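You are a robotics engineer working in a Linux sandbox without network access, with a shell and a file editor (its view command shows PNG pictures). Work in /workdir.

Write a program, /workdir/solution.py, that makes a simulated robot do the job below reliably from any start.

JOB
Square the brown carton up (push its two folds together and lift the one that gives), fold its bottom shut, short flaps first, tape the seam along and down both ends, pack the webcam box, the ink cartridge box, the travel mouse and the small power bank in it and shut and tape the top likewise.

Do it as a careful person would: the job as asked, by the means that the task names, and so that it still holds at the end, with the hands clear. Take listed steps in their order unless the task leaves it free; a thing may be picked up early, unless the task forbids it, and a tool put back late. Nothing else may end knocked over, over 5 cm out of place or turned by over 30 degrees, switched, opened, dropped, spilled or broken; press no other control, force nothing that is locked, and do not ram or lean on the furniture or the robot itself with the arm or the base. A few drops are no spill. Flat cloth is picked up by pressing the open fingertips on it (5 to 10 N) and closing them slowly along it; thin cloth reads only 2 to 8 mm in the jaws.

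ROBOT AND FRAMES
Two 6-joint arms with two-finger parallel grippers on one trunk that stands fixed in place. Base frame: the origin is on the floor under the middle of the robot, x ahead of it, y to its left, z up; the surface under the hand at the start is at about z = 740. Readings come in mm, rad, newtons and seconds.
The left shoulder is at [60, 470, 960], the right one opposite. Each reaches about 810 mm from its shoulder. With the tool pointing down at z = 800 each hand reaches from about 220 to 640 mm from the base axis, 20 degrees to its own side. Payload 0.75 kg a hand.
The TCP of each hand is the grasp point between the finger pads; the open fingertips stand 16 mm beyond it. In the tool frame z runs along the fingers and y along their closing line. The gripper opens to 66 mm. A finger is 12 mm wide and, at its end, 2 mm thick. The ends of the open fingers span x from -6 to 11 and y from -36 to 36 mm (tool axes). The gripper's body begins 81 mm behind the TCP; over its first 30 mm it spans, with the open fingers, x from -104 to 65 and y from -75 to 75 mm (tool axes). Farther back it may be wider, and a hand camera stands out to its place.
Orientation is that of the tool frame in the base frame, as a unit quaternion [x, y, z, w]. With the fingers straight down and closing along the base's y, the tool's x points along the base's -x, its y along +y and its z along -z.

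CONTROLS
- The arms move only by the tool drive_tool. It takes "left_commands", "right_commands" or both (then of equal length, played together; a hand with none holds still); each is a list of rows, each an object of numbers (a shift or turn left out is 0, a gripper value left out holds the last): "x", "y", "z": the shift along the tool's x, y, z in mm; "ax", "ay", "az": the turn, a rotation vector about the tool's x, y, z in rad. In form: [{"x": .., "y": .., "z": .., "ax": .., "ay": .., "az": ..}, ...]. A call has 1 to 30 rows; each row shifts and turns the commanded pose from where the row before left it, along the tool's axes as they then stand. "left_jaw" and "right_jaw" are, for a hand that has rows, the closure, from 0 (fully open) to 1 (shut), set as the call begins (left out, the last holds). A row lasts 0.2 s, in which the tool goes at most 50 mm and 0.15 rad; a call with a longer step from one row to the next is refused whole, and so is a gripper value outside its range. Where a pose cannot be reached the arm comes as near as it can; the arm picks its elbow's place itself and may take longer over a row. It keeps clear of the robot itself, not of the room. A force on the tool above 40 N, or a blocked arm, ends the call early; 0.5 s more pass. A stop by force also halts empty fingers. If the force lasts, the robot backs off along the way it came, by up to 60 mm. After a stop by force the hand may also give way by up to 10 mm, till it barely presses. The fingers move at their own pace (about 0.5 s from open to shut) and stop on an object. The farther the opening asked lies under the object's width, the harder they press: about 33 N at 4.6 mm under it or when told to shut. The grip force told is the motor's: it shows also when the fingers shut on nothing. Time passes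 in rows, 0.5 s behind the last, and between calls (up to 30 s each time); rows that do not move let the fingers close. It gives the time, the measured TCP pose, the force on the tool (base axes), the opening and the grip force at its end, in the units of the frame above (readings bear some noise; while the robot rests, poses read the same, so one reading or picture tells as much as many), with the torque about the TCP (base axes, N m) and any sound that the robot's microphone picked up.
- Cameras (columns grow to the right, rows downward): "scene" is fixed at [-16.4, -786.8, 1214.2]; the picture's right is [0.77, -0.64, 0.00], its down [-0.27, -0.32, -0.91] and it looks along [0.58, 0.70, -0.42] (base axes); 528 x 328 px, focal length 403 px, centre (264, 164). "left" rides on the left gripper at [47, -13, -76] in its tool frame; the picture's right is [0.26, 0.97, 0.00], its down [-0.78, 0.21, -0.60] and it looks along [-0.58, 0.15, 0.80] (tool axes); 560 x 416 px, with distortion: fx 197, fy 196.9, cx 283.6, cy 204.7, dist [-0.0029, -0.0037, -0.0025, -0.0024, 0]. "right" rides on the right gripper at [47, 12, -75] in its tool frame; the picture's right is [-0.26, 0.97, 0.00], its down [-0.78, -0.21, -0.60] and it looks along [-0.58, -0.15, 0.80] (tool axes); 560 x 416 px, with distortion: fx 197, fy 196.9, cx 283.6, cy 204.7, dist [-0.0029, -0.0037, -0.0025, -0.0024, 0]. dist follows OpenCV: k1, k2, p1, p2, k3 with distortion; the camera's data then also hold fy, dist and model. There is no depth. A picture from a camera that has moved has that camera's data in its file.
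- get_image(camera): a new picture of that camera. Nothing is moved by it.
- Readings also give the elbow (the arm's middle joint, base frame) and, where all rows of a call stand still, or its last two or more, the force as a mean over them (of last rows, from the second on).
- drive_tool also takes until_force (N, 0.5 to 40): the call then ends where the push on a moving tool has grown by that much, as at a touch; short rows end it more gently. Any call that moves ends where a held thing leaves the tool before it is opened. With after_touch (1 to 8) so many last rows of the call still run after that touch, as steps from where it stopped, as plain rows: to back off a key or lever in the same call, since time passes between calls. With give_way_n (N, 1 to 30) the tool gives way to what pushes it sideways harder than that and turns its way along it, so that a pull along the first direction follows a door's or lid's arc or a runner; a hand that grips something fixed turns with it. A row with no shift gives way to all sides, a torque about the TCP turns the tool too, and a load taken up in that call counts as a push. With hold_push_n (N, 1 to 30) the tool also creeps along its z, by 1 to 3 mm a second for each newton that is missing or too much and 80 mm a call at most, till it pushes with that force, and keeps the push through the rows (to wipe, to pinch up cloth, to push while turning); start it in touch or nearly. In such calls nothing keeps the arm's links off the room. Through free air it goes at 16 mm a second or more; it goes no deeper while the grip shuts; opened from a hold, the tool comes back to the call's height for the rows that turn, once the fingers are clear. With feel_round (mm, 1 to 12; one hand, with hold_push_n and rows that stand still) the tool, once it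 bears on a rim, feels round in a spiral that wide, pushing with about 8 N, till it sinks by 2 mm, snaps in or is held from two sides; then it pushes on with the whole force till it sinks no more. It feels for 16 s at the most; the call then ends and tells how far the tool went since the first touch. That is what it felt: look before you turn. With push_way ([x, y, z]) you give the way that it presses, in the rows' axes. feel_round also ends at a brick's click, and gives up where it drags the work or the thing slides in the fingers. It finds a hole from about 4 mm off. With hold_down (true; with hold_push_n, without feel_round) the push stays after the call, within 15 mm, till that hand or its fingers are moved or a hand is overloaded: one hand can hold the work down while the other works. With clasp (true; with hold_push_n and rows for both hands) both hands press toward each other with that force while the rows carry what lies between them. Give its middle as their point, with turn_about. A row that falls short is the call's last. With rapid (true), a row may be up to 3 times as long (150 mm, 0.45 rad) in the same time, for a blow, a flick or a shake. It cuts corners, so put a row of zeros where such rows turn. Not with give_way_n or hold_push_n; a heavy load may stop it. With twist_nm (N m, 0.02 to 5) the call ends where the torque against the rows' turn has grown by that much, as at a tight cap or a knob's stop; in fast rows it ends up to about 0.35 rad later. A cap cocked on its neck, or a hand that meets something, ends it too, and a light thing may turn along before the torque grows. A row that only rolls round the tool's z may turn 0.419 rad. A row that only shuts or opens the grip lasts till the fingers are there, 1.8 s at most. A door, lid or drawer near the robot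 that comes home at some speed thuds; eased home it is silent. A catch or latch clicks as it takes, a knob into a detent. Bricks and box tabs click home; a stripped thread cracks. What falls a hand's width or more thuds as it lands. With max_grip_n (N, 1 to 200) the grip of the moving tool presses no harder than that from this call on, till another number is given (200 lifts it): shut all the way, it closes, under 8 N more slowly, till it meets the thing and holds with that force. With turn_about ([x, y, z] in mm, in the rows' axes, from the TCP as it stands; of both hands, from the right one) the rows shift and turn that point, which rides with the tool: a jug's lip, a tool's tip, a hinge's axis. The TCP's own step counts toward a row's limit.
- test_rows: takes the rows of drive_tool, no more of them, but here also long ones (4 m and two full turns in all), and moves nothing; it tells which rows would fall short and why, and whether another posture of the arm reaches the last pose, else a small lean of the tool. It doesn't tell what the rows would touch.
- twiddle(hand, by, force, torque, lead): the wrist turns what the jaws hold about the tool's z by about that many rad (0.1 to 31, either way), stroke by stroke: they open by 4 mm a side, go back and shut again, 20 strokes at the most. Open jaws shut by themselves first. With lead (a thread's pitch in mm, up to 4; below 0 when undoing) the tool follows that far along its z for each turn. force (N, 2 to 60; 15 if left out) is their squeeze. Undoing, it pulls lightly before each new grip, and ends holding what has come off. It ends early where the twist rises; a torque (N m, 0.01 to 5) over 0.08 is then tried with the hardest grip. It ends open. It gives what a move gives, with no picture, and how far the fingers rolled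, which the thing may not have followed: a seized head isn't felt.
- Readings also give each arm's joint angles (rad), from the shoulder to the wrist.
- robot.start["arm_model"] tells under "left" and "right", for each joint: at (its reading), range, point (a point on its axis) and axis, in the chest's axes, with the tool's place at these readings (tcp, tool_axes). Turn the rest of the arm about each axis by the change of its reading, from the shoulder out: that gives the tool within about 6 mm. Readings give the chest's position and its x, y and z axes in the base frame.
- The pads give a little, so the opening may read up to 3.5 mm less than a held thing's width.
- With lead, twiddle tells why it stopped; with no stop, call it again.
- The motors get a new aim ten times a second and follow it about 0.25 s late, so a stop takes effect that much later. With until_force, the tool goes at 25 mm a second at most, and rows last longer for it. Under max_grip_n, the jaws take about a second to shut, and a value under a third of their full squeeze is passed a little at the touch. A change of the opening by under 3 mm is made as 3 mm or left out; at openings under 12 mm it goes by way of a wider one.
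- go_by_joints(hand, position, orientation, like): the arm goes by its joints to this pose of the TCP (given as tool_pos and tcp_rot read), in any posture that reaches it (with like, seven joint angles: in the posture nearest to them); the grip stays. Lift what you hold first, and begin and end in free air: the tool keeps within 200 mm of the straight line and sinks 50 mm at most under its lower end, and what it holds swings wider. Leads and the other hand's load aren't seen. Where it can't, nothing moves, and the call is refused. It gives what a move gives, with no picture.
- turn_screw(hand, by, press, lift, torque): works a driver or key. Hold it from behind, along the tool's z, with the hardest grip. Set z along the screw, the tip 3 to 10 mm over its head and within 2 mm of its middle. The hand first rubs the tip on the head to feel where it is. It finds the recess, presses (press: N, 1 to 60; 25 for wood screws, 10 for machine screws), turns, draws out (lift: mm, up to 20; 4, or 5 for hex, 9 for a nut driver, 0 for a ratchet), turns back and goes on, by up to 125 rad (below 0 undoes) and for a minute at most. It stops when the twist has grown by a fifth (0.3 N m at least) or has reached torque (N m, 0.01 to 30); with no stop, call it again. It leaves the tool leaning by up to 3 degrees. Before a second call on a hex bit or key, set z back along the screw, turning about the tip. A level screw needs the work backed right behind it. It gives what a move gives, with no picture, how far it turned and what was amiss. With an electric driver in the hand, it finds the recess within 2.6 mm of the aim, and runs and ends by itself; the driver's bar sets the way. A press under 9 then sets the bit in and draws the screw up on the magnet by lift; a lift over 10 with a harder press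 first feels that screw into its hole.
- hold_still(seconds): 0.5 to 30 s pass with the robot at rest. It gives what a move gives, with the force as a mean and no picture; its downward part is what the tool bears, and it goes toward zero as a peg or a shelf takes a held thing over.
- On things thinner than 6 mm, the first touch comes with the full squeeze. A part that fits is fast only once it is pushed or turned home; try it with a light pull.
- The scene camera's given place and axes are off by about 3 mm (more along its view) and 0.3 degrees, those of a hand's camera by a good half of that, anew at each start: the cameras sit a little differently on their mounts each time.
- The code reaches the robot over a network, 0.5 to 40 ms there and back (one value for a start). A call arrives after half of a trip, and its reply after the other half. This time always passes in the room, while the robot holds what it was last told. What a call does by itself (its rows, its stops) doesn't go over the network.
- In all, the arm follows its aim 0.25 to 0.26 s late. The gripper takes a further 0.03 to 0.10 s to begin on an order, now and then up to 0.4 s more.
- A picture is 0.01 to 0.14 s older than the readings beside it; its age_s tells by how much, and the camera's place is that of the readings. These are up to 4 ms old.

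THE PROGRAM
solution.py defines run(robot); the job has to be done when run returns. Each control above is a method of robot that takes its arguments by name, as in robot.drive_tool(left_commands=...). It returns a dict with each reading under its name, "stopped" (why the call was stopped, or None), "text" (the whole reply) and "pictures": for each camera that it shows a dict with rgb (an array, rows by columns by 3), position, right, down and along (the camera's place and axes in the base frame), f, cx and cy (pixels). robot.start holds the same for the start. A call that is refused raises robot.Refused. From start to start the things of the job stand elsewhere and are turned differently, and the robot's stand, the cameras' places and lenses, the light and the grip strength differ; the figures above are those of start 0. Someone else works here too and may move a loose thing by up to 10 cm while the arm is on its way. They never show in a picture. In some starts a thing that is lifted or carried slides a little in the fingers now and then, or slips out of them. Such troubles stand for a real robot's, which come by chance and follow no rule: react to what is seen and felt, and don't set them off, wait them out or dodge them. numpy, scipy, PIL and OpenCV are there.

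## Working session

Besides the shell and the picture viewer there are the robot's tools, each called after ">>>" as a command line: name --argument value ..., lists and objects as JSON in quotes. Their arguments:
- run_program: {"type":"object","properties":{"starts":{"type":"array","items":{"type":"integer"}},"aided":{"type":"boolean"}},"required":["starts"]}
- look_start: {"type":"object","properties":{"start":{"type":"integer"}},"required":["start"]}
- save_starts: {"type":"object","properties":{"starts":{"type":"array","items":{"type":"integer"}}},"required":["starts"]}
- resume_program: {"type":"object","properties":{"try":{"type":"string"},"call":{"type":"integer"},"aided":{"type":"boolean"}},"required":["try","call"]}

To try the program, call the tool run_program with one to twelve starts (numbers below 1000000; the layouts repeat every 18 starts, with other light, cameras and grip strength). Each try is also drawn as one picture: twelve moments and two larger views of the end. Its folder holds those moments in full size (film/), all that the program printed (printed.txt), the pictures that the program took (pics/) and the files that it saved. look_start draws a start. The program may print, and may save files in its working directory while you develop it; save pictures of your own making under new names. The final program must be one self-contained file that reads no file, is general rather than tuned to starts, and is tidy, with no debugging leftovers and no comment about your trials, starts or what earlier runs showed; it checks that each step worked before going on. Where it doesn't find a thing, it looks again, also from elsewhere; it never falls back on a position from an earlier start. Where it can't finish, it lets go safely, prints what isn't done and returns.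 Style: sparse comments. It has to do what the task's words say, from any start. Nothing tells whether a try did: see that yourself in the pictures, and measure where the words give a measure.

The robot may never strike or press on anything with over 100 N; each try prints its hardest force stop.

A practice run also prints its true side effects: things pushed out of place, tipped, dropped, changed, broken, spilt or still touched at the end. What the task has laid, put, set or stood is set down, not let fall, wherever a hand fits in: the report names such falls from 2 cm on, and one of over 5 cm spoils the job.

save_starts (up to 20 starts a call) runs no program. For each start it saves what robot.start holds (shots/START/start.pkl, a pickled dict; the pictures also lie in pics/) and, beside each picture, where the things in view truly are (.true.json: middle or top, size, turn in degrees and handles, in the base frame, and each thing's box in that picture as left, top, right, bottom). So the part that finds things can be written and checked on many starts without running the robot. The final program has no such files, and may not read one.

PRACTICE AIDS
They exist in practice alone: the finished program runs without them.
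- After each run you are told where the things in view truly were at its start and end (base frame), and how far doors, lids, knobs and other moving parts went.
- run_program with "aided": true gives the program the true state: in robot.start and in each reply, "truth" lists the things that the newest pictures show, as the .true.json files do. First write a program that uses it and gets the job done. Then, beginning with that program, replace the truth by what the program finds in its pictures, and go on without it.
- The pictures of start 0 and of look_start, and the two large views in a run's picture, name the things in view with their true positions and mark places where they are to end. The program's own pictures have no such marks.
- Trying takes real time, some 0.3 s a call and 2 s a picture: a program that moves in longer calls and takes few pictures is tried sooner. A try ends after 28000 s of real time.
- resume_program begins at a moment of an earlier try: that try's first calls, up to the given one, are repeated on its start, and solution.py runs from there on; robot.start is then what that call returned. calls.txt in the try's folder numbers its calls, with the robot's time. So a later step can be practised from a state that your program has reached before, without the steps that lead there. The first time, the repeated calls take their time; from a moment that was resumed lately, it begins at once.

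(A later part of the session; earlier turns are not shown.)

```bash
cd /workdir; sed -n 400,760p src/p5_steps.py; cat src/p6_job.py
```

```text
            point = spot + (76.5 - 1.5 * min(angle, 60)) * away + height * up + lift * EZ
            left, right = point - (153 + gap) * normal - 8 * up, point + gap * normal
            lean = np.interp(angle, (0, 45, 68, 86), (55, 78, 78, 56))
            return {'left': self.left.bearing(on(left, tool(yaw - 90, 45)), force * normal, left),
                    'right': self.right.bearing(on(right, tool(min(90, 120 + yaw), lean), FRONT_OF_TIP), -force * normal, right)}

        def through(*stages, **options):
            body.go(**{hand: [stage[hand] for stage in stages] for hand in HANDS}, **options)

        self.travel(**poses(start.spot, start.yaw, 0, 50, lift=80), left_jaw=0, right_jaw=1)
        through(poses(start.spot, start.yaw, 0, 14), rest=1)
        body.settle(*HANDS)
        through(poses(start.spot, start.yaw, 0, force=6), step=8, rest=1)
        through(*(poses(start.spot + share * (goal - start.spot), start.yaw * (1 - share), 0, force=6)
                  for share in (0.5, 1)), step=12, rest=1)
        for angle in (15, 30, 45, 60):
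            through(poses(goal, 0, angle - 7, force=6), poses(goal, 0, angle, force=6), step=12, rest=1)
        through(poses(goal, 0, 66, force=2), dict(poses(goal, 0, 72), left=poses(goal, 0, 70, 40)['left']), step=15)
        body.go(right=[poses(goal, 0, angle, height=height)['right'] for angle, height in ((80, 160), (86, 195))],
                step=15)
        body.go(right=moved(poses(goal, 0, 86, height=215)['right'], 120 * EZ))
        self.carton = Carton.lying(goal - 113 * EY, 0, lower=(90,) * 4)
        self.locate(self.watch(*HANDS), shift=50, turn=20)


class Closing(Workplace):
    """Folds the flaps at the upper end."""

    def short_flap_finger(self, index, angle, out=47, off=0):
        carton, side = self.carton, (-1, 1)[index]
        tilt = rot(carton.pose[1][:, 1], side * np.interp(angle, (80, 165), ((24, 10)[index], 2)))
        pitch = np.interp(angle - out / 8, (-15, 60), ((12, 36)[index], 12))
        return on(carton.on_flap(index, angle, out, 14 * side, off), tilt @ tool(carton.yaw + 90 * side, pitch))

    def fold_short_flaps(self, far_limit):
        """Bends them in well past flat, as far as there is room, since they spring back."""
        body = self.body

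        def fingers(angles, out=47, off=0):
            return {'left': [self.short_flap_finger(0, angle, out, off) for angle in angles],
                    'right': [self.short_flap_finger(1, min(angle, far_limit), out, off) for angle in angles]}

        rest = [self.carton.upper[0], self.carton.upper[1]]
        self.travel(left=self.short_flap_finger(0, rest[0] / 2, 115, 35), left_jaw=1,
                    right=self.short_flap_finger(1, rest[1] / 2, 115, 35), right_jaw=1)
        body.go(left=self.short_flap_finger(0, rest[0], 52, 22), right=self.short_flap_finger(1, rest[1], 52, 22), rest=1)
        body.settle(*HANDS)
        for angles in ((10, 30, 55), (80, 105), (125, 145), (168,)):
            if angles[-1] > min(rest):
                body.go(**fingers([angle for angle in angles if angle > min(rest)]), step=12, rest=1)
        body.wait(4)
        leaving = fingers((130, 80))
        for hand in HANDS if far_limit > 150 else ['left']:
            leaving[hand].append(self.short_flap_finger(HANDS.index(hand), 15, 115))
        body.go(**{hand: way for hand, way in leaving.items() if len(way) > 2}, step=20)
        self.carton = replace(self.carton, upper=(90, 90) + self.carton.upper[2:])

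    def long_flap_finger(self, hand, x, inward, height):
        side, azimuth = (1, -65) if hand == 'left' else (-1, 85)
        return on(self.carton.rim(x, side * (76 - inward), height), tool(self.carton.yaw + azimuth, 36, -90 * side))

    def fold_long_flaps(self, **places):
        """Pushes level at first, so that the flap turns rather than the carton, and then down."""
        self.body.go(rest=1, **{hand: [self.long_flap_finger(hand, x, -38, 112), self.long_flap_finger(hand, x, -22, 53)]
                                for hand, x in places.items()})
        self.body.settle(*places)
        for inward, height in ((20, 53), (45, 51), (61, 40), (59, 15), (51, -17)):
            self.body.go(step=12, rest=1, **{hand: self.long_flap_finger(hand, x, inward, height)
                                             for hand, x in places.items()})

    def straddle(self, x):
        """While the right hand keeps its flap down, the left one comes to hold both."""
        body = self.body

        def fingers(angle, off):
            return on(self.carton.on_flap(2, angle, 42, -50, off), tool(self.carton.yaw - 10, 35), (9, 33, 16))

        body.go(left=[self.long_flap_finger('left', x, 35, 50), self.long_flap_finger('left', x, 10, 95)])
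        body.go(left=fingers(30, 75), left_jaw=0, rest=1)
        self.carton = replace(self.carton, shear=90, upper=(90, 90, 45, 88))
        views = body.look(*CAMERAS)
        self.see_flaps(views, [2, 3], range(0, 95, 7))
        if self.carton.upper[3] < 70 or self.carton.upper[2] < 20:
            raise Setback('the long flaps have not folded')
        body.settle('left')
        body.go(left=[fingers(35, 25), fingers(65, 0), fingers(90, -22)], step=15, rest=1)
        body.go(right=self.long_flap_finger('right', 50, 40, 80))
        self.carton = replace(self.carton, upper=(90, 90, 88, 88))
        if self.see_flaps(self.watch('right'), [2, 3], range(20, 95, 7)) < 75:
            raise Setback('the long flaps are not held down')

    def close_empty(self):
        for _ in range(3):
            views = self.watch(*HANDS)
            self.see_shear(views, range(75, 106, 6))
            if self.see_flaps(views, [0, 1]) > 80:
                break
            self.fold_short_flaps(168)
        else:
            raise Setback('the short flaps do not stay down')
        self.travel(left_jaw=1, right_jaw=1, **{hand: self.long_flap_finger(hand, 0, -38, 112) for hand in HANDS})
        self.fold_long_flaps(left=0, right=0)
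        self.fold_long_flaps(right=55)
        self.straddle(0)

    def close_packed(self):
        """The far short flap has no room to be bent in, so it is held down till a long flap lies on it."""
        self.see_flaps(self.watch(*HANDS), [0, 1, 2, 3])
        self.fold_short_flaps(110)
        self.body.go(left=self.long_flap_finger('left', -20, -38, 125))
        self.fold_long_flaps(left=-20)
        self.body.lift(105, 'right')
        self.body.go(right=self.long_flap_finger('right', 55, -38, 125), rest=1)
        self.carton = replace(self.carton, upper=(87, 87, 88, 0))
        if self.see_flaps(self.body.look(*CAMERAS), [2], range(0, 95, 7)) < 65:
            raise Setback('a long flap is caught on the short ones')
        self.fold_long_flaps(right=55)
        self.straddle(-20)


class Taping(Workplace):
    """Works the tape gun, which hangs from the right hand."""

    GRASP, PINCH = vec(46, 0, 1), vec(36, 0, -4)
    CANT = 2
    RIDE = 12

    def in_hand(self, pivot):
        """The gun's pose in the hand once it has swung down about the pinch."""
        rotation = rot(EY, -pivot) @ np.diag(vec(1, -1, -1))
        return -rotation @ self.PINCH, rotation

    def grip_on_gun(self):
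        point, yaw = placed(self.GRASP, self.gun), heading(self.gun[1][:, 0])
        poses = [(point, tool(yaw + 180 + skew)) for skew in (0, 3, -3, 6, -6, 9, -9, 12, -12, 15, -15)]
        return next(pose for pose in poses if abs(self.right.solve(self.body.command_for('right', pose))[5]) < 171)

    def see_gun(self):
        self.travel(right=self.right.gaze(placed(vec(90, 0, 0), self.gun), 330, 8), right_jaw=0)
        gun = find_gun(self.body.look(*CAMERAS), self.plan)
        if gun is None:
            raise Setback('the tape gun is not found')
        self.gun = gun

    def take_gun(self):
        body = self.body
        self.see_gun()
        for _ in range(3):
            self.travel(right=moved(self.grip_on_gun(), 100 * EZ))
            body.go(right=moved(self.grip_on_gun(), 55 * EZ), rest=1)
            body.settle('right')
            gun, quality = fit(body.look('right', 'scene'), GUN, self.gun, sliding(12, 5))
            if quality > 0.3:
                self.gun = gun
                break
            body.lift(100, 'right')
            self.see_gun()
        grip = self.grip_on_gun()
        body.go(right=moved(grip, 35 * EZ), step=12, rest=1)
        body.settle('right', within=1.5)
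        body.go(right=grip, step=10, rest=1)
        body.settle('right')
        body.grip('right', 0)
        if body.opening('right') < 10:
            raise Setback('the tape gun is not in the hand')
        self.held = self.in_hand(51)
        body.load['right'] = placed(np.concatenate([lump.points for lump in GUN]), self.held)
        body.go(right=moved(grip, 250 * EZ), step=20, rest=2)
        self.travel(right=(vec(400, -400, 1080), tool(20)))
        self.travel(right=self.roller_at(120, 60, 0))

    def pivoted(self, angle):
        return joined((np.zeros(3), rot(EY, -angle)), self.held)

    def see_gun_in_hand(self, views, anew):
        """The gun's pose in the hand. Unless it is seen anew, it has only turned about the pinch."""
        hand = self.body.pose('right')
        guesses = [joined(hand, self.pivoted(angle)) for angle in range(-28, 25, 4)]
        guesses.sort(key=lambda pose: -support(views, GUN, pose, grain=7)[0][0])
        shape, found = [Lump(lump.points - self.PINCH) for lump in GUN], []
        for gun in guesses[:2] + [joined(hand, self.held)]:
            gun = placed(self.PINCH, gun), gun[1]
            screens = [Lump(placed(lump.points, joined(inverse(gun), self.carton.pose))) for lump in self.carton.shape()]
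            freedom = np.kron(np.eye(2), gun[1].T) * vec(10, 2, 7, 2, 5, 4)[:, None]
            for share in (1, 0.5):
                gun, quality = fit(views, shape, gun, share * (freedom if anew else freedom[3:] * [[1], [1], [2.5]]),
                                   screens)
            found.append((quality, gun))
        quality, gun = max(found, key=lambda result: result[0])
        if quality < 0.25 or self.body.opening('right') < 10:
            raise Setback('the tape gun is not seen in the hand')
        return joined(inverse(hand), (placed(-self.PINCH, gun), gun[1]))

    @staticmethod
    def pivot_of(held):
        return heading(placed(ROLLER, held)[[0, 2]])

    def follow(self, view):
        """Follows the carton's small shifts in the scene camera, as the hands' cameras are too near."""
        seen, quality = (self.sighted or self.carton).fitted([view], 16, 8)
        if quality > 0.35:
            if self.sighted:
                self.carton = replace(self.carton, pose=joined(seen.pose, joined(inverse(self.sighted.pose), self.carton.pose)))
            self.sighted = seen

    def sight(self, anew=False):
        """Sees the carton and the gun. Under load only the gun's pivoting counts, as the rest springs back."""
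        views = self.body.look('left', 'scene')
        self.follow(views[-1])
        seen = self.see_gun_in_hand(views, anew)
        self.held = seen if anew else self.pivoted(self.pivot_of(seen) - self.pivot_of(self.held))
        return self.roller(seen)

    def cant_at(self, x):
        return np.interp(x, (110, 124), (self.CANT, 0))

    def roller_at(self, x, z, lean, push=(0, 0)):
        """The hand's pose with the roller over the seam, the handle leaning ahead, and pushing so."""
        along, across, _ = self.carton.pose[1].T
        point, force = self.carton.rim(x, 0, z), push[0] * along + push[1] * EZ
        gun = on(point, rot(across, -lean) @ np.c_[-EZ, along, -across] @ rot(EY, self.cant_at(x)), ROLLER)
        pose = self.right.bearing(joined(gun, inverse(self.held)), force, point)
        return moved(pose, -0.4 * (push[0] <= 0) * ((placed(ROLLER, joined(pose, self.held)) - point) @ across) * across)

    def roller(self, held=None):
        """Where the roller is, measured from the middle of the upper rim."""
        point = placed(ROLLER, joined(self.body.pose('right'), held or self.held))
        return placed(point, inverse(self.carton.pose)) - 50.5 * EZ

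    def steer(self, cant, gain=0.6):
        """Brings the roller back toward the seam and its axle back to level."""
        hand, across = self.body.pose('right'), self.carton.pose[1][:, 1]
        gun = joined(hand, self.held)
        righting = gain * (cant - np.degrees(np.arcsin(gun[1][:, 0] @ across))) * np.cross(gun[1][:, 0], across)
        lever = placed(ROLLER, gun) - hand[0]
        shift, turn = self.body.bias['right']
        self.body.bias['right'] = (shift + lever - rot(righting) @ lever - gain * np.clip(self.roller()[1], -8, 8) * across,
                                   turn + righting)

    def roll(self, *stages, step=12):
        """Leads the roller on, and tells whether tape has run out."""
        body = self.body
        body.heard = ''
        body.go(right=[self.roller_at(*stage) for stage in stages], step=step, rest=1)
        if 'snap' in body.heard:
            raise Setback('the tape has torn')
        self.steer(self.cant_at(stages[-1][0]))
        return 'rip' in body.heard

    def hover(self, *stages):
        """Brings the roller to a place off the carton, truly in line with the seam."""
        self.body.go(right=[self.roller_at(*stage) for stage in stages], step=22, rest=1)
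        self.body.settle('right')

    def lean_for(self, x, z, leans):
        """The first of the leans that the arm can reach there."""
        return max(leans, key=lambda lean: min(-10, self.right.ease(self.roller_at(x, z, lean))))

    def tape_far_end(self):
        self.locate(self.body.look('left', 'scene'), shift=14, turn=7)
        self.sighted = None
        self.sight(True)
        lean = self.lean_for(148, 20, (-8, -4, 0, 4))
        self.hover((146, 32, lean), (148, 10, lean))
        self.sight(True)
        for force in (8, 10, 12):
            self.hover((146, -54, lean))
            push = -force, 0
            laid = self.roll((124, -58, lean, push), (124, -22, lean, push))
            laid |= self.roll((124, np.clip(-30 - self.roller()[2], -22, 10), lean, push))
            self.body.go(right=self.roller_at(135, -5, lean), step=22)
            if laid:
                self.hover((126, 36, -1), (102, 38, -1))
                return
        raise Setback('the tape does not take')

    def over_carton(self, x, y, z):
        return on(self.carton.rim(x, y, z), tool(self.carton.yaw - 50, 38, -90))

    def tape_top(self):
        """Once the tape holds the flaps, the left hand makes way."""
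        body, press = self.body, (0, -15)
        for x in (96, 84):
            self.sight(True)
            self.hover((x, 34, -1))
            self.roll((x - 6, self.RIDE, -1, press))
            if self.roller()[2] > 0:
                break
            self.hover((128, 0, -1), (124, 38, -1), (102, 38, -1))
        if self.roller()[2] < 0 or not self.roll((25, self.RIDE, 0, press)):
            raise Setback('the tape does not take')
        above = moved(body.pose('left'), 45 * EZ)
        body.go(left=[above, moved(above, 130 * self.carton.pose[1][:, 1]), self.over_carton(-60, 130, 110)])
        x = 25
        for goal in (-35, -85, -104):
            x += np.clip(goal - self.sight()[0], -75, 0)
            self.roll((x, self.RIDE, 0, press))
            if self.roller()[2] < 0:
                break

    def tape_near_end(self):
        """The left hand holds the carton on the seam, where the push cannot turn it."""
        body, lean = self.body, self.lean_for(-140, -50, (82, 78, 74, 70, 66, 62))
        self.hover((-112, 36, 0), (-134, 32, 30), (-146, 14, 60), (-146, -8, lean))
        body.go(left=[self.over_carton(0, 60, 50), self.over_carton(0, 3, 20)], left_jaw=1, rest=1)
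        body.settle('left')
        body.go(left=self.left.bearing(self.over_carton(0, 3, 0), -15 * EZ, self.carton.rim(0, 3)), step=8, rest=1)
        self.sight(True)
        self.hover((-141, -20, lean))
        laid = [self.roll((-112 - self.RIDE, z, lean, (12, 0))) for z in (-22, -54)]
        depth = -self.sight()[2]
        if depth < 56:
            laid.append(self.roll((-112 - self.RIDE, max(-75, depth - 110), lean, (13, 0))))
        body.go(right=[self.roller_at(*stage) for stage in ((-155, -50, 55), (-175, 0, 25), (-160, 80, 0))], step=22)
        body.go(left=[self.over_carton(0, 10, 50), self.over_carton(30, 150, 120)])
        if not any(laid):
            raise Setback('the tape does not take')

    def tape_seam(self):
        """Up the far end, along the seam and down the near end, in one strip."""
        self.tape_far_end()
        self.tape_top()
        self.tape_near_end()

    def return_gun(self):
        body = self.body
        grip = self.grip_on_gun()
        along = self.gun[1][:, 0]
        pivot = self.pivot_of(self.held)

        def lowered(angle):
            return moved(grip, 190 * ((1 - cos(angle)) * along + sin(angle) * EZ))

        body.go(right=self.roller_at(-20, 95, 0))
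        self.travel(right=(vec(400, -400, 1080), tool(20)))
        self.travel(right=moved(lowered(pivot), 90 * EZ))
        body.go(right=moved(lowered(pivot), 35 * EZ), rest=1)
        body.settle('right')
        body.go(right=[lowered(angle) for angle in np.linspace(pivot, 0, 6)], step=15, rest=1)
        body.grip('right', 66)
        body.load['right'] = np.zeros((0, 3))
        self.held = None
        body.go(right=moved(grip, 110 * EZ))

    def seal(self):
        self.take_gun()
        self.tape_seam()
        self.return_gun()
        self.locate(self.watch(*HANDS))


class Job(Handling, Shaping, Closing, Taping):

    def __init__(self, robot):
        super().__init__(robot)
        self.packed, self.held, self.sighted = set(), None, None

    def steps(self):
        return [('survey', self.survey), ('clear', self.clear_table), ('square', self.square_up),
                ('stand', lambda: self.stand(-1)), ('close', self.close_empty), ('seal', self.seal),
                ('tip', self.tip_over), ('stand2', lambda: self.stand(1)), ('pack', self.pack),
                ('close2', self.close_packed), ('seal2', self.seal)]
```

```bash
cd /workdir; cat src/p3_views.py src/p4_shapes.py
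```

```text
# ---------------------------------------------------------------- pictures

class View:
    """A picture without distortion, with its camera's calibrated pose."""

    def __init__(self, body, camera, picture):
        self.camera = camera
        self.focal = vec(picture['f'], picture.get('fy', picture['f']))
        self.centre = vec(picture['cx'], picture['cy']) - 0.5
        lens = np.r_[np.c_[np.diag(self.focal), self.centre], [EZ]]
        self.rgb = cv2.undistort(np.maximum(picture['rgb'], 1), lens, vec(*picture.get('dist', [0] * 5)))
        self.given = vec(*picture['position']), frame(vec(*picture['along']), vec(*picture['down']))
        self.joints = {hand: body.joints(hand) for hand in HANDS}
        self.openings = {hand: body.opening(hand) for hand in HANDS}
        self.gain = body.gains[camera]
        self.place(body)
        self.clear = self.unhidden(body)
        self.blurred = {}

    def place(self, body):
        pose, mount = self.given, body.scene_mount
        if self.camera in HANDS:
            arm = body.arms[self.camera]
            pose, mount = arm.carry(pose, self.joints[self.camera], arm.offsets), arm.mount
        self.position, self.axes = pose[0] + pose[1] @ mount[:3], pose[1] @ rot(mount[3:])

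    def project(self, points):
        local = (points - self.position) @ self.axes
        depth = local[..., 2:]
        return np.where(depth > 5, self.centre + self.focal * local[..., :2] / np.maximum(depth, 5), -1e4)

    def rays(self, pixels):
        flat = (pixels - self.centre) / self.focal
        return unit(np.c_[flat, np.ones(len(flat))] @ self.axes.T)

    def outline(self, points):
        """The outline of a convex lump, cut off in front of the camera."""
        depth = (points - self.position) @ self.axes[:, 2] - 10
        cuts = [a + (b - a) * da / (da - db) for (a, da), (b, db) in combinations(zip(points, depth), 2)
                if da * db < 0] if depth.min() < 0 else []
        points = np.array(list(points[depth > 0]) + cuts)
        return cv2.convexHull(self.project(points).round().astype(np.int32)) if len(points) else None

    def unhidden(self, body):
        hidden = (self.rgb.max(axis=2) == 0).astype(np.uint8)
        for hand, arm in body.arms.items():
            _, points, pose = arm.chain(self.joints[hand] + arm.offsets)
            parts = [placed(part, pose) for part in hand_parts(self.openings[hand])]
            if hand == self.camera:
                parts = parts[:2]
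            else:
                link = corners((-32, 32), (-32, 32), (-32, 32))
                parts += [np.r_[points[1] + link, points[2] + link], np.r_[points[2] + link, points[3] + link]]
            for outline in map(self.outline, parts):
                if outline is not None:
                    cv2.fillConvexPoly(hidden, outline, 1)
        hidden[[0, -1]] = hidden[:, [0, -1]] = 1
        return cv2.dilate(hidden, np.ones((7, 7), np.uint8)) == 0

    def read(self, image, points):
        """The values of an image of this view at a table of points."""
        return cv2.remap(image.astype(np.float32, copy=False), self.project(points).astype(np.float32), None,
                         cv2.INTER_LINEAR)

    def shades(self):
        return np.log(cv2.GaussianBlur(self.rgb * self.gain, None, 0.8) + 6).astype(np.float32)

    def edges(self, blur):
        """Thin edges as vectors at twice their normal's angle, spread over some pixels."""
        if not self.blurred:
            channels = self.shades() @ vec((0.3, 0.5, 0.2), (1.5, 0, -1.5), (1, -2, 1)).T
            dy, dx = np.gradient(channels, axis=(0, 1))
            field = ((dx + 1j * dy) ** 2).sum(axis=2)
            power, across = np.abs(field).astype(np.float32), np.exp(0.5j * np.angle(field))
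            grid = np.dstack(np.meshgrid(*map(np.arange, power.shape[::-1])))
            beside = [cv2.remap(power, (grid + side * np.dstack([across.real, across.imag])).astype(np.float32), None,
                                cv2.INTER_LINEAR) for side in (1, -1)]
            field *= self.clear * (power >= np.maximum(*beside)) / (power + 0.022 ** 2)
            self.blurred[0] = np.dstack([field.real, field.imag]).astype(np.float32)
        if blur not in self.blurred:
            self.blurred[blur] = cv2.GaussianBlur(self.blurred[0], None, blur) * np.float32(2.5 * blur)
        return self.blurred[blur]


def matches(views):
    """Pixels of pairs of views that show the same spot."""
    sift, found = cv2.SIFT_create(2500, 4, 0.012), []
    for view in views:
        grey = cv2.resize(cv2.cvtColor(view.rgb, cv2.COLOR_RGB2GRAY), None, fx=2, fy=2, interpolation=cv2.INTER_CUBIC)
        keys, marks = sift.detectAndCompute(grey, cv2.resize(view.clear.astype(np.uint8), None, fx=2, fy=2))
        if len(keys) > 20:
            pixels = np.array([key.pt for key in keys]) / 2 - 0.375
            found.append((view, pixels, np.sqrt(marks / marks.sum(axis=1, keepdims=True))))
    pairs = []
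    for (a, pixels_a, marks_a), (b, pixels_b, marks_b) in combinations(found, 2):
        unlike = 2 - 2 * marks_a @ marks_b.T
        nearest = np.partition(unlike, 1, axis=1)
        good = nearest[:, 0] < 0.55 * nearest[:, 1]
        pa, pb = pixels_a[good], pixels_b[unlike.argmin(axis=1)[good]]
        good = np.abs(parallax_error(a, b, pa, pb)) < 30
        if good.sum() >= 12:
            pa, pb = pa[good], pb[good]
            good = cv2.findEssentialMat((pa - a.centre) / a.focal, (pb - b.centre) / b.focal, np.eye(3), cv2.RANSAC,
                                        0.999, 0.005)[1]
            if good is not None and good.sum() >= 10:
                good = np.flatnonzero(good)
                good = good[::len(good) // 80 + 1]
                pairs.append((a, b, pa[good], pb[good]))
    return pairs


def parallax_error(a, b, pixels_a, pixels_b):
    """By how many pixels the rays of two views miss each other."""
    base, rays_a, rays_b = unit(a.position - b.position), a.rays(pixels_a), b.rays(pixels_b)
    normal = np.cross(base, rays_a)
    return 200 * (normal * rays_b).sum(axis=1) / np.sqrt((normal ** 2 + np.cross(base, rays_b) ** 2).sum(axis=1) + 1e-4)


def calibrate(body, views):
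    """Finds the joint offsets and camera mounts under which all views agree."""
    spread = np.r_[np.tile([1, 0.6, 0.6, 2.5, 1, 2.5, 2, 2, 4, 0.2, 0.2, 0.2], 2), 3, 3, 6, 0.3, 0.3, 0.3]
    pairs = matches(views)
    if sum(len(pair[2]) for pair in pairs) < 200:
        raise Setback('too little is seen twice')

    def errors(x):
        left, right = body.arms.values()
        left.offsets, left.mount, right.offsets, right.mount, body.scene_mount = (x * spread).reshape(5, 6)
        for view in views:
            view.place(body)
        return np.concatenate([parallax_error(*pair) for pair in pairs])

    x = np.zeros(len(spread))
    for scale in np.r_[np.geomspace(8, 0.4, 14), [0.4] * 4]:
        error = errors(x)
        slope = np.array([(errors(x + 0.01 * step) - error) / 0.01 for step in np.eye(len(x))]).T
        weighted = slope.T / (1 + (error / scale) ** 2) / (4 * scale ** 2)
        x -= np.linalg.solve(weighted @ slope + np.eye(len(x)), weighted @ error + x)
    return float(np.median(np.abs(errors(x))))


# ---------------------------------------------------------------- shapes and their fitting

class Lump:
    """A convex solid."""

    def __init__(self, points):
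        hull = ConvexHull(points)
        face, corner = np.nonzero(hull.neighbors > np.arange(len(hull.neighbors))[:, None])
        self.points, self.planes, self.sides = points, hull.equations, (face, hull.neighbors[face, corner])
        self.ends = points[hull.simplices[face[:, None], (corner[:, None] + [1, 2]) % 3]]
        self.sharp = (self.planes[self.sides[0], :3] * self.planes[self.sides[1], :3]).sum(axis=1) < 0.5

    def lines(self, eye):
        facing = self.planes @ np.r_[eye, 1] > 0
        a, b = facing[self.sides[0]], facing[self.sides[1]]
        return self.ends[(a != b) | (a & self.sharp)]

    def hides(self, points, eye):
        height = points @ self.planes[:, :3].T + self.planes[:, 3] + 0.2
        slope = (eye - points) @ self.planes[:, :3].T
        crossing = -height / np.where(np.abs(slope) < 1e-9, 1e-9, slope)
        return np.where(slope < 0, crossing, 0.008).max(axis=1) < np.where(slope < 0, 1, crossing).min(axis=1)


def sheet(*quad):
    quad = vec(*quad)
    half = 0.5 * unit(np.cross(quad[1] - quad[0], quad[3] - quad[0]))
    return Lump(np.r_[quad + half, quad - half])


def drum(x, y, radius, heights):
    return Lump(vec(*(vec(x, y, z) + radius * toward(angle) for z in heights for angle in range(0, 360, 12))))


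def trace(view, lumps, pose, screens=()):
    """Points on the edges that the view would see, and the vectors that its edge field should have there."""
    eye = (view.position - pose[0]) @ pose[1]
    lines = np.concatenate([lump.lines(eye) for lump in lumps])
    pixels = view.project(placed(lines, pose))
    run = (pixels[:, 1] - pixels[:, 0]) @ [1, 1j]
    length = np.where((np.abs(pixels) < 2000).all(axis=(1, 2)), np.abs(run), 0)
    marks, reach = np.arange(0, length.sum(), 2.5), np.cumsum(length)
    line = np.searchsorted(reach, marks, 'right').clip(0, len(lines) - 1)
    share = ((reach[line] - marks) / length[line])[:, None]
    points = share * lines[line, 0] + (1 - share) * lines[line, 1]
    for lump in list(lumps) + list(screens):
        seen = ~lump.hides(points, eye)
        points, line = points[seen], line[seen]
    points = placed(points, pose)
    pixels = view.project(points).round().astype(int)
    kept = np.flatnonzero((pixels >= 0).all(axis=1) & (pixels < view.clear.shape[::-1]).all(axis=1))
    kept = kept[view.clear[pixels[kept, 1], pixels[kept, 0]]]
    kept = kept[np.unique(pixels[kept] // 3 @ [1, 1000], return_index=True)[1]]
    normal = -(run[line[kept]] / length[line[kept]]) ** 2
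    return points[kept], np.c_[normal.real, normal.imag]


def support(views, lumps, pose, moves=np.zeros((1, 6)), grain=2.0, screens=()):
    """How well the edges show after each move (shift and turn), and how many points tell."""
    turns = Rotation.from_rotvec(moves[:, 3:], degrees=True).as_matrix()
    total, count = np.zeros(len(moves)), 0
    for view in views:
        points, normals = trace(view, lumps, pose, screens)
        if len(points) < 5:
            continue
        every = len(points) * len(moves) // 150000 + 1
        blur = np.clip(grain * view.focal[0] / norm(points.mean(axis=0) - view.position), 1.1, 8)
        tried = (points[::every] - pose[0]) @ turns.transpose(0, 2, 1) + (pose[0] + moves[:, None, :3])
        field = view.read(view.edges(1.1 * 1.5 ** np.round(np.log(blur / 1.1) / np.log(1.5))), tried)
        total += len(points) * (field * normals[::every]).sum(axis=2).clip(-0.3, 0.9).mean(axis=1)
        count += len(points)
    return total / (count + 10), count


def fit(views, lumps, pose, freedom, screens=()):
    """Moves the shape within its freedom (rows of greatest shift and turn) to where its edges show best."""
    size = np.concatenate([lump.points for lump in lumps]).std(axis=0).max()
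    reach = np.linalg.norm(freedom * np.repeat([1, np.radians(1.5 * size)], 3), axis=1)
    dice = np.random.default_rng(0)

    def best(pose, grain, span, number):
        shares = np.minimum(1, span / reach)
        count = int(np.clip(np.prod(np.maximum(1, 2.4 * shares * reach / grain)), 250, 25000))
        moves = np.r_[np.zeros((1, len(reach))), dice.uniform(-1, 1, (count, len(reach)))] * shares
        scores = support(views, lumps, pose, moves @ freedom, grain, screens)[0]
        for _ in range(number):
            move = moves[scores.argmax()]
            scores[(np.abs(moves - move) * reach).max(axis=1) < 2.5 * grain] = -1
            move = move @ freedom
            yield pose[0] + move[:3], rot(move[3:]) @ pose[1]

    coarse, found = np.clip(reach.max() / 5, 2.5, 9), []
    for guess in best(pose, coarse, reach.max(), 1 + int(min(reach.max() / 12, 5))):
        for grain, span in ((0.6 * coarse, 1.5 * coarse), (2, coarse), (1, 2.5)):
            guess = next(best(guess, grain, span, 1))
        found.append((guess, support(views, lumps, guess, screens=screens)[0][0]))
    return max(found, key=lambda result: result[1])


def sliding(shift, turn):
    return np.diag(vec(shift, shift, 0, 0, 0, turn))[[0, 1, 5]]


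@dataclass(frozen=True)
class Carton:
    """The tube's axis is z. Flaps are in the order -x, +x, +y, -y; those at +z are the upper ones."""
    pose: tuple
    shear: float = 90
    upper: tuple = (0, 0, 0, 0)
    lower: tuple = (0, 0, 0, 0)

    @classmethod
    def lying(cls, spot, yaw, shear=90, **flaps):
        """On the table with its +y wall, whose middle is at the spot."""
        along = toward(yaw)
        centre = vec(*spot[:2], TABLE + 3.7 + 75 * sin(shear)) + 75 * cos(shear) * along
        return cls((centre, np.c_[along, -EZ, np.cross(EZ, along)]), shear, **flaps)

    @classmethod
    def standing(cls, spot, yaw, taped):
        return cls((vec(*spot[:2], TABLE + (52.4 if taped else 126.5)), rot(EZ, yaw)), lower=(90 * taped,) * 4)

    @property
    def yaw(self):
        return heading(self.pose[1][:, 0])

    @property
    def spot(self):
        return vec(*(self.pose[0] - 75 * cos(self.shear) * self.pose[1][:, 0])[:2], TABLE)

    def rim(self, x, y, z=0):
        """A point, measured from the middle of the upper rim."""
        return placed(vec(x, y, 50.5 + z), self.pose)

    def on_flap(self, index, angle, out, along=0, off=0):
        """A point that far out on an upper flap at this angle, and off its outer face."""
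        inward = (EX, -EX, -EY, EY)[index]
        hinge = -111 * inward + along * EY + 47 * EZ if index < 2 else -76 * inward + along * EX + 50.5 * EZ
        return placed(hinge + out * (cos(angle) * EZ + sin(angle) * inward)
                      + off * (sin(angle) * EZ - cos(angle) * inward), self.pose)

    def sheared(self, shear):
        if self.pose[1][2, 2] > 0.5:
            return replace(self, shear=shear)
        return self.lying(self.spot, self.yaw, shear, upper=self.upper, lower=self.lower)

    def folded(self, index, angle):
        return replace(self, upper=self.upper[:index] + (angle,) + self.upper[index + 1:])

    def shape(self):
        lean, half = 75 * cos(self.shear), 75 * sin(self.shear) + 2
        posts = vec((-111 + lean, -half, 0), (-111 - lean, half, 0), (111 - lean, half, 0), (111 + lean, -half, 0))
        walls = [(posts[i], posts[(i + 1) % 4], height) for i, height in ((0, 47), (2, 47), (1, 50.5), (3, 50.5))]
        lumps = [sheet(a - height * EZ, b - height * EZ, b + height * EZ, a + height * EZ) for a, b, height in walls]
        for end, angles in ((EZ, self.upper), (-EZ, self.lower)):
            for (a, b, height), angle in zip(walls, angles):
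                along = unit(b - a)
                out = 75.5 * (cos(angle) * end + sin(angle) * np.cross(along, EZ))
                a, b = a + 3 * along + height * end, b - 3 * along + height * end
                lumps.append(sheet(a, b, b + out, a + out))
        return lumps

    def block(self):
        points = np.concatenate([lump.points for lump in self.shape()])
        low, high = points.min(axis=0), points.max(axis=0)
        return (placed((low + high) / 2, self.pose), self.pose[1]), (high - low) / 2

    def evidence(self, views, grain=2.0):
        quality, count = support(views, self.shape(), self.pose, grain=grain)
        return (quality[0] - 0.15) * count

    def fitted(self, views, shift, turn):
        pose, quality = fit(views, self.shape(), self.pose, sliding(shift, turn))
        return replace(self, pose=pose), quality

    def with_flaps_seen(self, views, indices, angles):
        carton = self
        for index in indices:
            carton = max((carton.folded(index, angle) for angle in angles), key=lambda c: c.evidence(views, 4))
            carton = max((carton.folded(index, carton.upper[index] + change) for change in range(-4, 5, 2)),
                         key=lambda c: c.evidence(views))
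        return carton


@dataclass(frozen=True)
class Item:
    """Its pose is that of the middle of its foot; x runs along its length."""
    name: str
    colour: str
    size: tuple
    bite: float
    rounded: bool = False
    pose: tuple = None

    def shape(self):
        length, width, height = self.size
        if not self.rounded:
            return [Lump(corners((-length / 2, length / 2), (-width / 2, width / 2), (0, height)))]
        return [Lump(vec(*(13 * EZ + (cos(rise) * toward(angle) + sin(rise) * EZ)
                           * (length / 2, width / 2, height - 13 if rise > 0 else 13)
                           for rise in (-50, -20, 0, 20, 40, 60, 80) for angle in range(0, 360, 15))))]

    def block(self):
        return moved(self.pose, self.size[2] / 2 * EZ), vec(*self.size) / 2

    def grip(self, pitch, turn):
        """The hand's pose on it, leaning along its length."""
        yaw = heading(self.pose[1][:, 0]) + turn
        return on(self.pose[0] + 0.6 * pitch * toward(yaw) + (self.size[2] - self.bite) * EZ, tool(yaw, pitch))


ITEMS = (Item('ink cartridge box', 'purple', (90, 36, 48), 19), Item('webcam box', 'green', (85, 52, 50), 21),
         Item('travel mouse', 'red', (94, 55, 33), 26, True), Item('small power bank', 'white', (98, 44, 23), 17))
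ROLLER, HUB = vec(236.5, -33, 0), vec(130, 28, 0)
GUN = [Lump(corners((-55, 75), (-9.5, 9.5), (-15, 15))), drum(*HUB[:2], 52, (-24, 24)), drum(*HUB[:2], 36, (-25, 25)),
       drum(*ROLLER[:2], 12, (-26, 26))]


# ---------------------------------------------------------------- finding things

WOOD = vec(165, 128, 83)


def coloured(shades, colour):
    red, green, blue = np.moveaxis(shades, -1, 0)
    return {'green': lambda: (green - red > 0.12) & (green - blue > 0.02),
            'purple': lambda: (blue - green > 0.12) & (red - green > 0.03),
            'red': lambda: (red - green > 0.65) & (green - blue < 0.35),
            'blue': lambda: (blue - red > 0.3) & (green > red),
            'orange': lambda: (red - green > 0.36) & (green - blue > 0.52),
            'white': lambda: (np.abs(red - blue - 0.1) < 0.2) & (np.abs(red - green) < 0.18) & (green > 4.6),
            'wood': lambda: (np.abs(red - blue - 0.65) < 0.22) & (np.abs(red - green - 0.24) < 0.1) & (green > 4.2)}[colour]()


class Plan:
    """The table from above, as a grid."""

    CELL = 4.0

    def __init__(self, xs=(140, 860), ys=(-900, 640)):
        self.x, self.y = np.arange(*xs, self.CELL), np.arange(*ys, self.CELL)
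        self.points = np.stack(np.meshgrid(self.x, self.y, [TABLE], indexing='ij'), axis=-1)[:, :, 0]

    def paint(self, views, image_of, height=0):
        """The mean of what the views show at a height over the table; steep, near views count most."""
        total, weights = 0, 1e-9
        for view in views:
            points = self.points + height * EZ
            rays = view.position - points
            weight = (rays[..., 2] ** 2 * view.focal[0] / (rays ** 2).sum(axis=2) ** 1.5) ** 2
            weight = weight * (view.read(view.clear, points) > 0.99)
            total, weights = total + weight * view.read(image_of(view), points), weights + weight
        return total / (weights + 2e-4)

    def share(self, views, colour, height=0):
        return self.paint(views, lambda view: coloured(view.shades(), colour), height)

    def spots(self, views, colour, height, radius, allowed=True):
        """Middles of patches of a colour, the plainest first."""
        share = self.share(views, colour, height)
        strength = allowed * (cv2.GaussianBlur(share, None, 0.5 * radius / self.CELL)
                              - cv2.GaussianBlur(share, None, 2.5 * radius / self.CELL))
        for _ in range(3):
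            spot, value = self.points.reshape(-1, 3)[strength.argmax()], strength.max()
            if value > 0.06:
                yield spot, value
            strength[np.linalg.norm(self.points - spot, axis=2) < 2.5 * radius] = 0


def balance(body, views):
    """Sets the cameras' gains so that the table has the same colour in all of them."""
    patch = corners(range(330, 560, 10), range(-560, 100, 10), (TABLE,))[None]
    for camera, gain in body.gains.items():
        colours = np.concatenate([view.read(view.rgb, patch)[view.read(view.clear, patch) > 0.99]
                                  for view in views if view.camera == camera] + [WOOD[None]])
        colours = colours[np.abs(np.log((colours[:, 0] + 1) / (colours[:, 2] + 1)) - 0.68) < 0.25]
        gain[:] = WOOD / np.median(colours[colours[:, 0] >= np.median(colours[:, 0])], axis=0)


def sharpest(views, point, number):
    """The views that have the point and its surroundings largest."""
    ring = point + corners((-60, 0, 60), (-60, 0, 60), (0,))[None]
    return sorted(views, key=lambda view: -view.read(view.clear, ring).mean() * view.focal[0]
                  * (view.position - point)[2] / norm(view.position - point) ** 2)[:number]


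def find_item(views, item, plan, allowed, sure=0.25):
    """The item where its colour and its edges are seen, or None."""
    shape, found = item.shape(), [(0, None)]
    for spot, strength in plan.spots(views, item.colour, 0.8 * item.size[2], 24, allowed):
        near = sharpest(views, spot, 5)
        poses = [(spot, rot(EZ, yaw)) for yaw in range(0, 180, 15)]
        shifts = np.c_[corners(range(-16, 17, 4), range(-16, 17, 4), (0,)), np.zeros((81, 3))]
        poses.sort(key=lambda pose: -support(near, shape, pose, shifts, 4)[0].max())
        for pose in poses[:2]:
            pose, quality = fit(near, shape, pose, sliding(18, 14))
            found.append((quality * strength ** 0.5 * (quality > sure), replace(item, pose=pose)))
    return max(found, key=lambda result: result[0])[1]


def find_outline(views, item, plan, allowed):
    """The item by its edges alone, for white on white."""
    shape, spots, guesses = item.shape(), plan.points[allowed], []
    tiles = np.round(spots[:, :2] / 100)
    for tile in np.unique(tiles, axis=0):
        inside = spots[(tiles == tile).all(axis=1)]
        middle = inside.mean(axis=0)
        for yaw in range(0, 180, 9):
            scores = support(views, shape, (middle, rot(EZ, yaw)), np.c_[inside - middle, 0 * inside], 3)[0]
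            guesses.append((scores.max(), (inside[scores.argmax()], rot(EZ, yaw))))
    guesses.sort(key=lambda guess: -guess[0])
    pose, quality = max((fit(views, shape, pose, sliding(8, 7)) for _, pose in guesses[:8]), key=lambda found: found[1])
    return replace(item, pose=pose) if quality > 0.44 else None


def find_flat_carton(views):
    found = []
    for x in (310, 410, 510):
        near = sharpest(views, vec(x, -230, TABLE), 6)
        for yaw in range(-130, -49, 20):
            carton = Carton.lying((x, -170), yaw, 2)
            found.append(Carton(fit(near, carton.shape(), carton.pose, sliding(1, 12) * (60, 230, 0, 0, 0, 1))[0], 2))
    carton = max(found, key=lambda carton: carton.evidence(views, 3))
    carton, quality = carton.fitted(sharpest(views, carton.pose[0], 8), 8, 3)
    return carton if quality > 0.25 else None


def find_gun(views, plan):
    found = [(None, 0.25)]
    for spot, _ in plan.spots(views, 'blue', 54, 30, plan.points[..., 1] < -200):
        near = sharpest(views, spot, 6)
        poses = [(spot + 29 * EZ - rot(EZ, yaw) @ HUB, rot(EZ, yaw)) for yaw in range(-70, 71, 4)]
        pose = max(poses, key=lambda pose: support(near, GUN, pose, grain=6)[0][0])
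        found.append(fit(near, GUN, pose, sliding(15, 6)))
    return max(found, key=lambda result: result[1])[0]


def map_table(views, plan):
    """The wooden top's front edge and left edge, and the cells that show a bare top."""
    wood, white = plan.share(views, 'wood') > 0.5, plan.share(views, 'white') > 0.5
    front = plan.x[np.argmax(wood[:, (plan.y > -700) & (plan.y < 100)].mean(axis=1) > 0.6)]
    deep = (plan.x > front) & (plan.x < front + 450)
    left = plan.y[np.flatnonzero(wood[deep].mean(axis=0) > 0.3)[-1]]
    x, y = plan.points[..., 0], plan.points[..., 1]
    return front, left, (x > front) & ((wood & (y < left)) | (white & (y > left + 15)))
```

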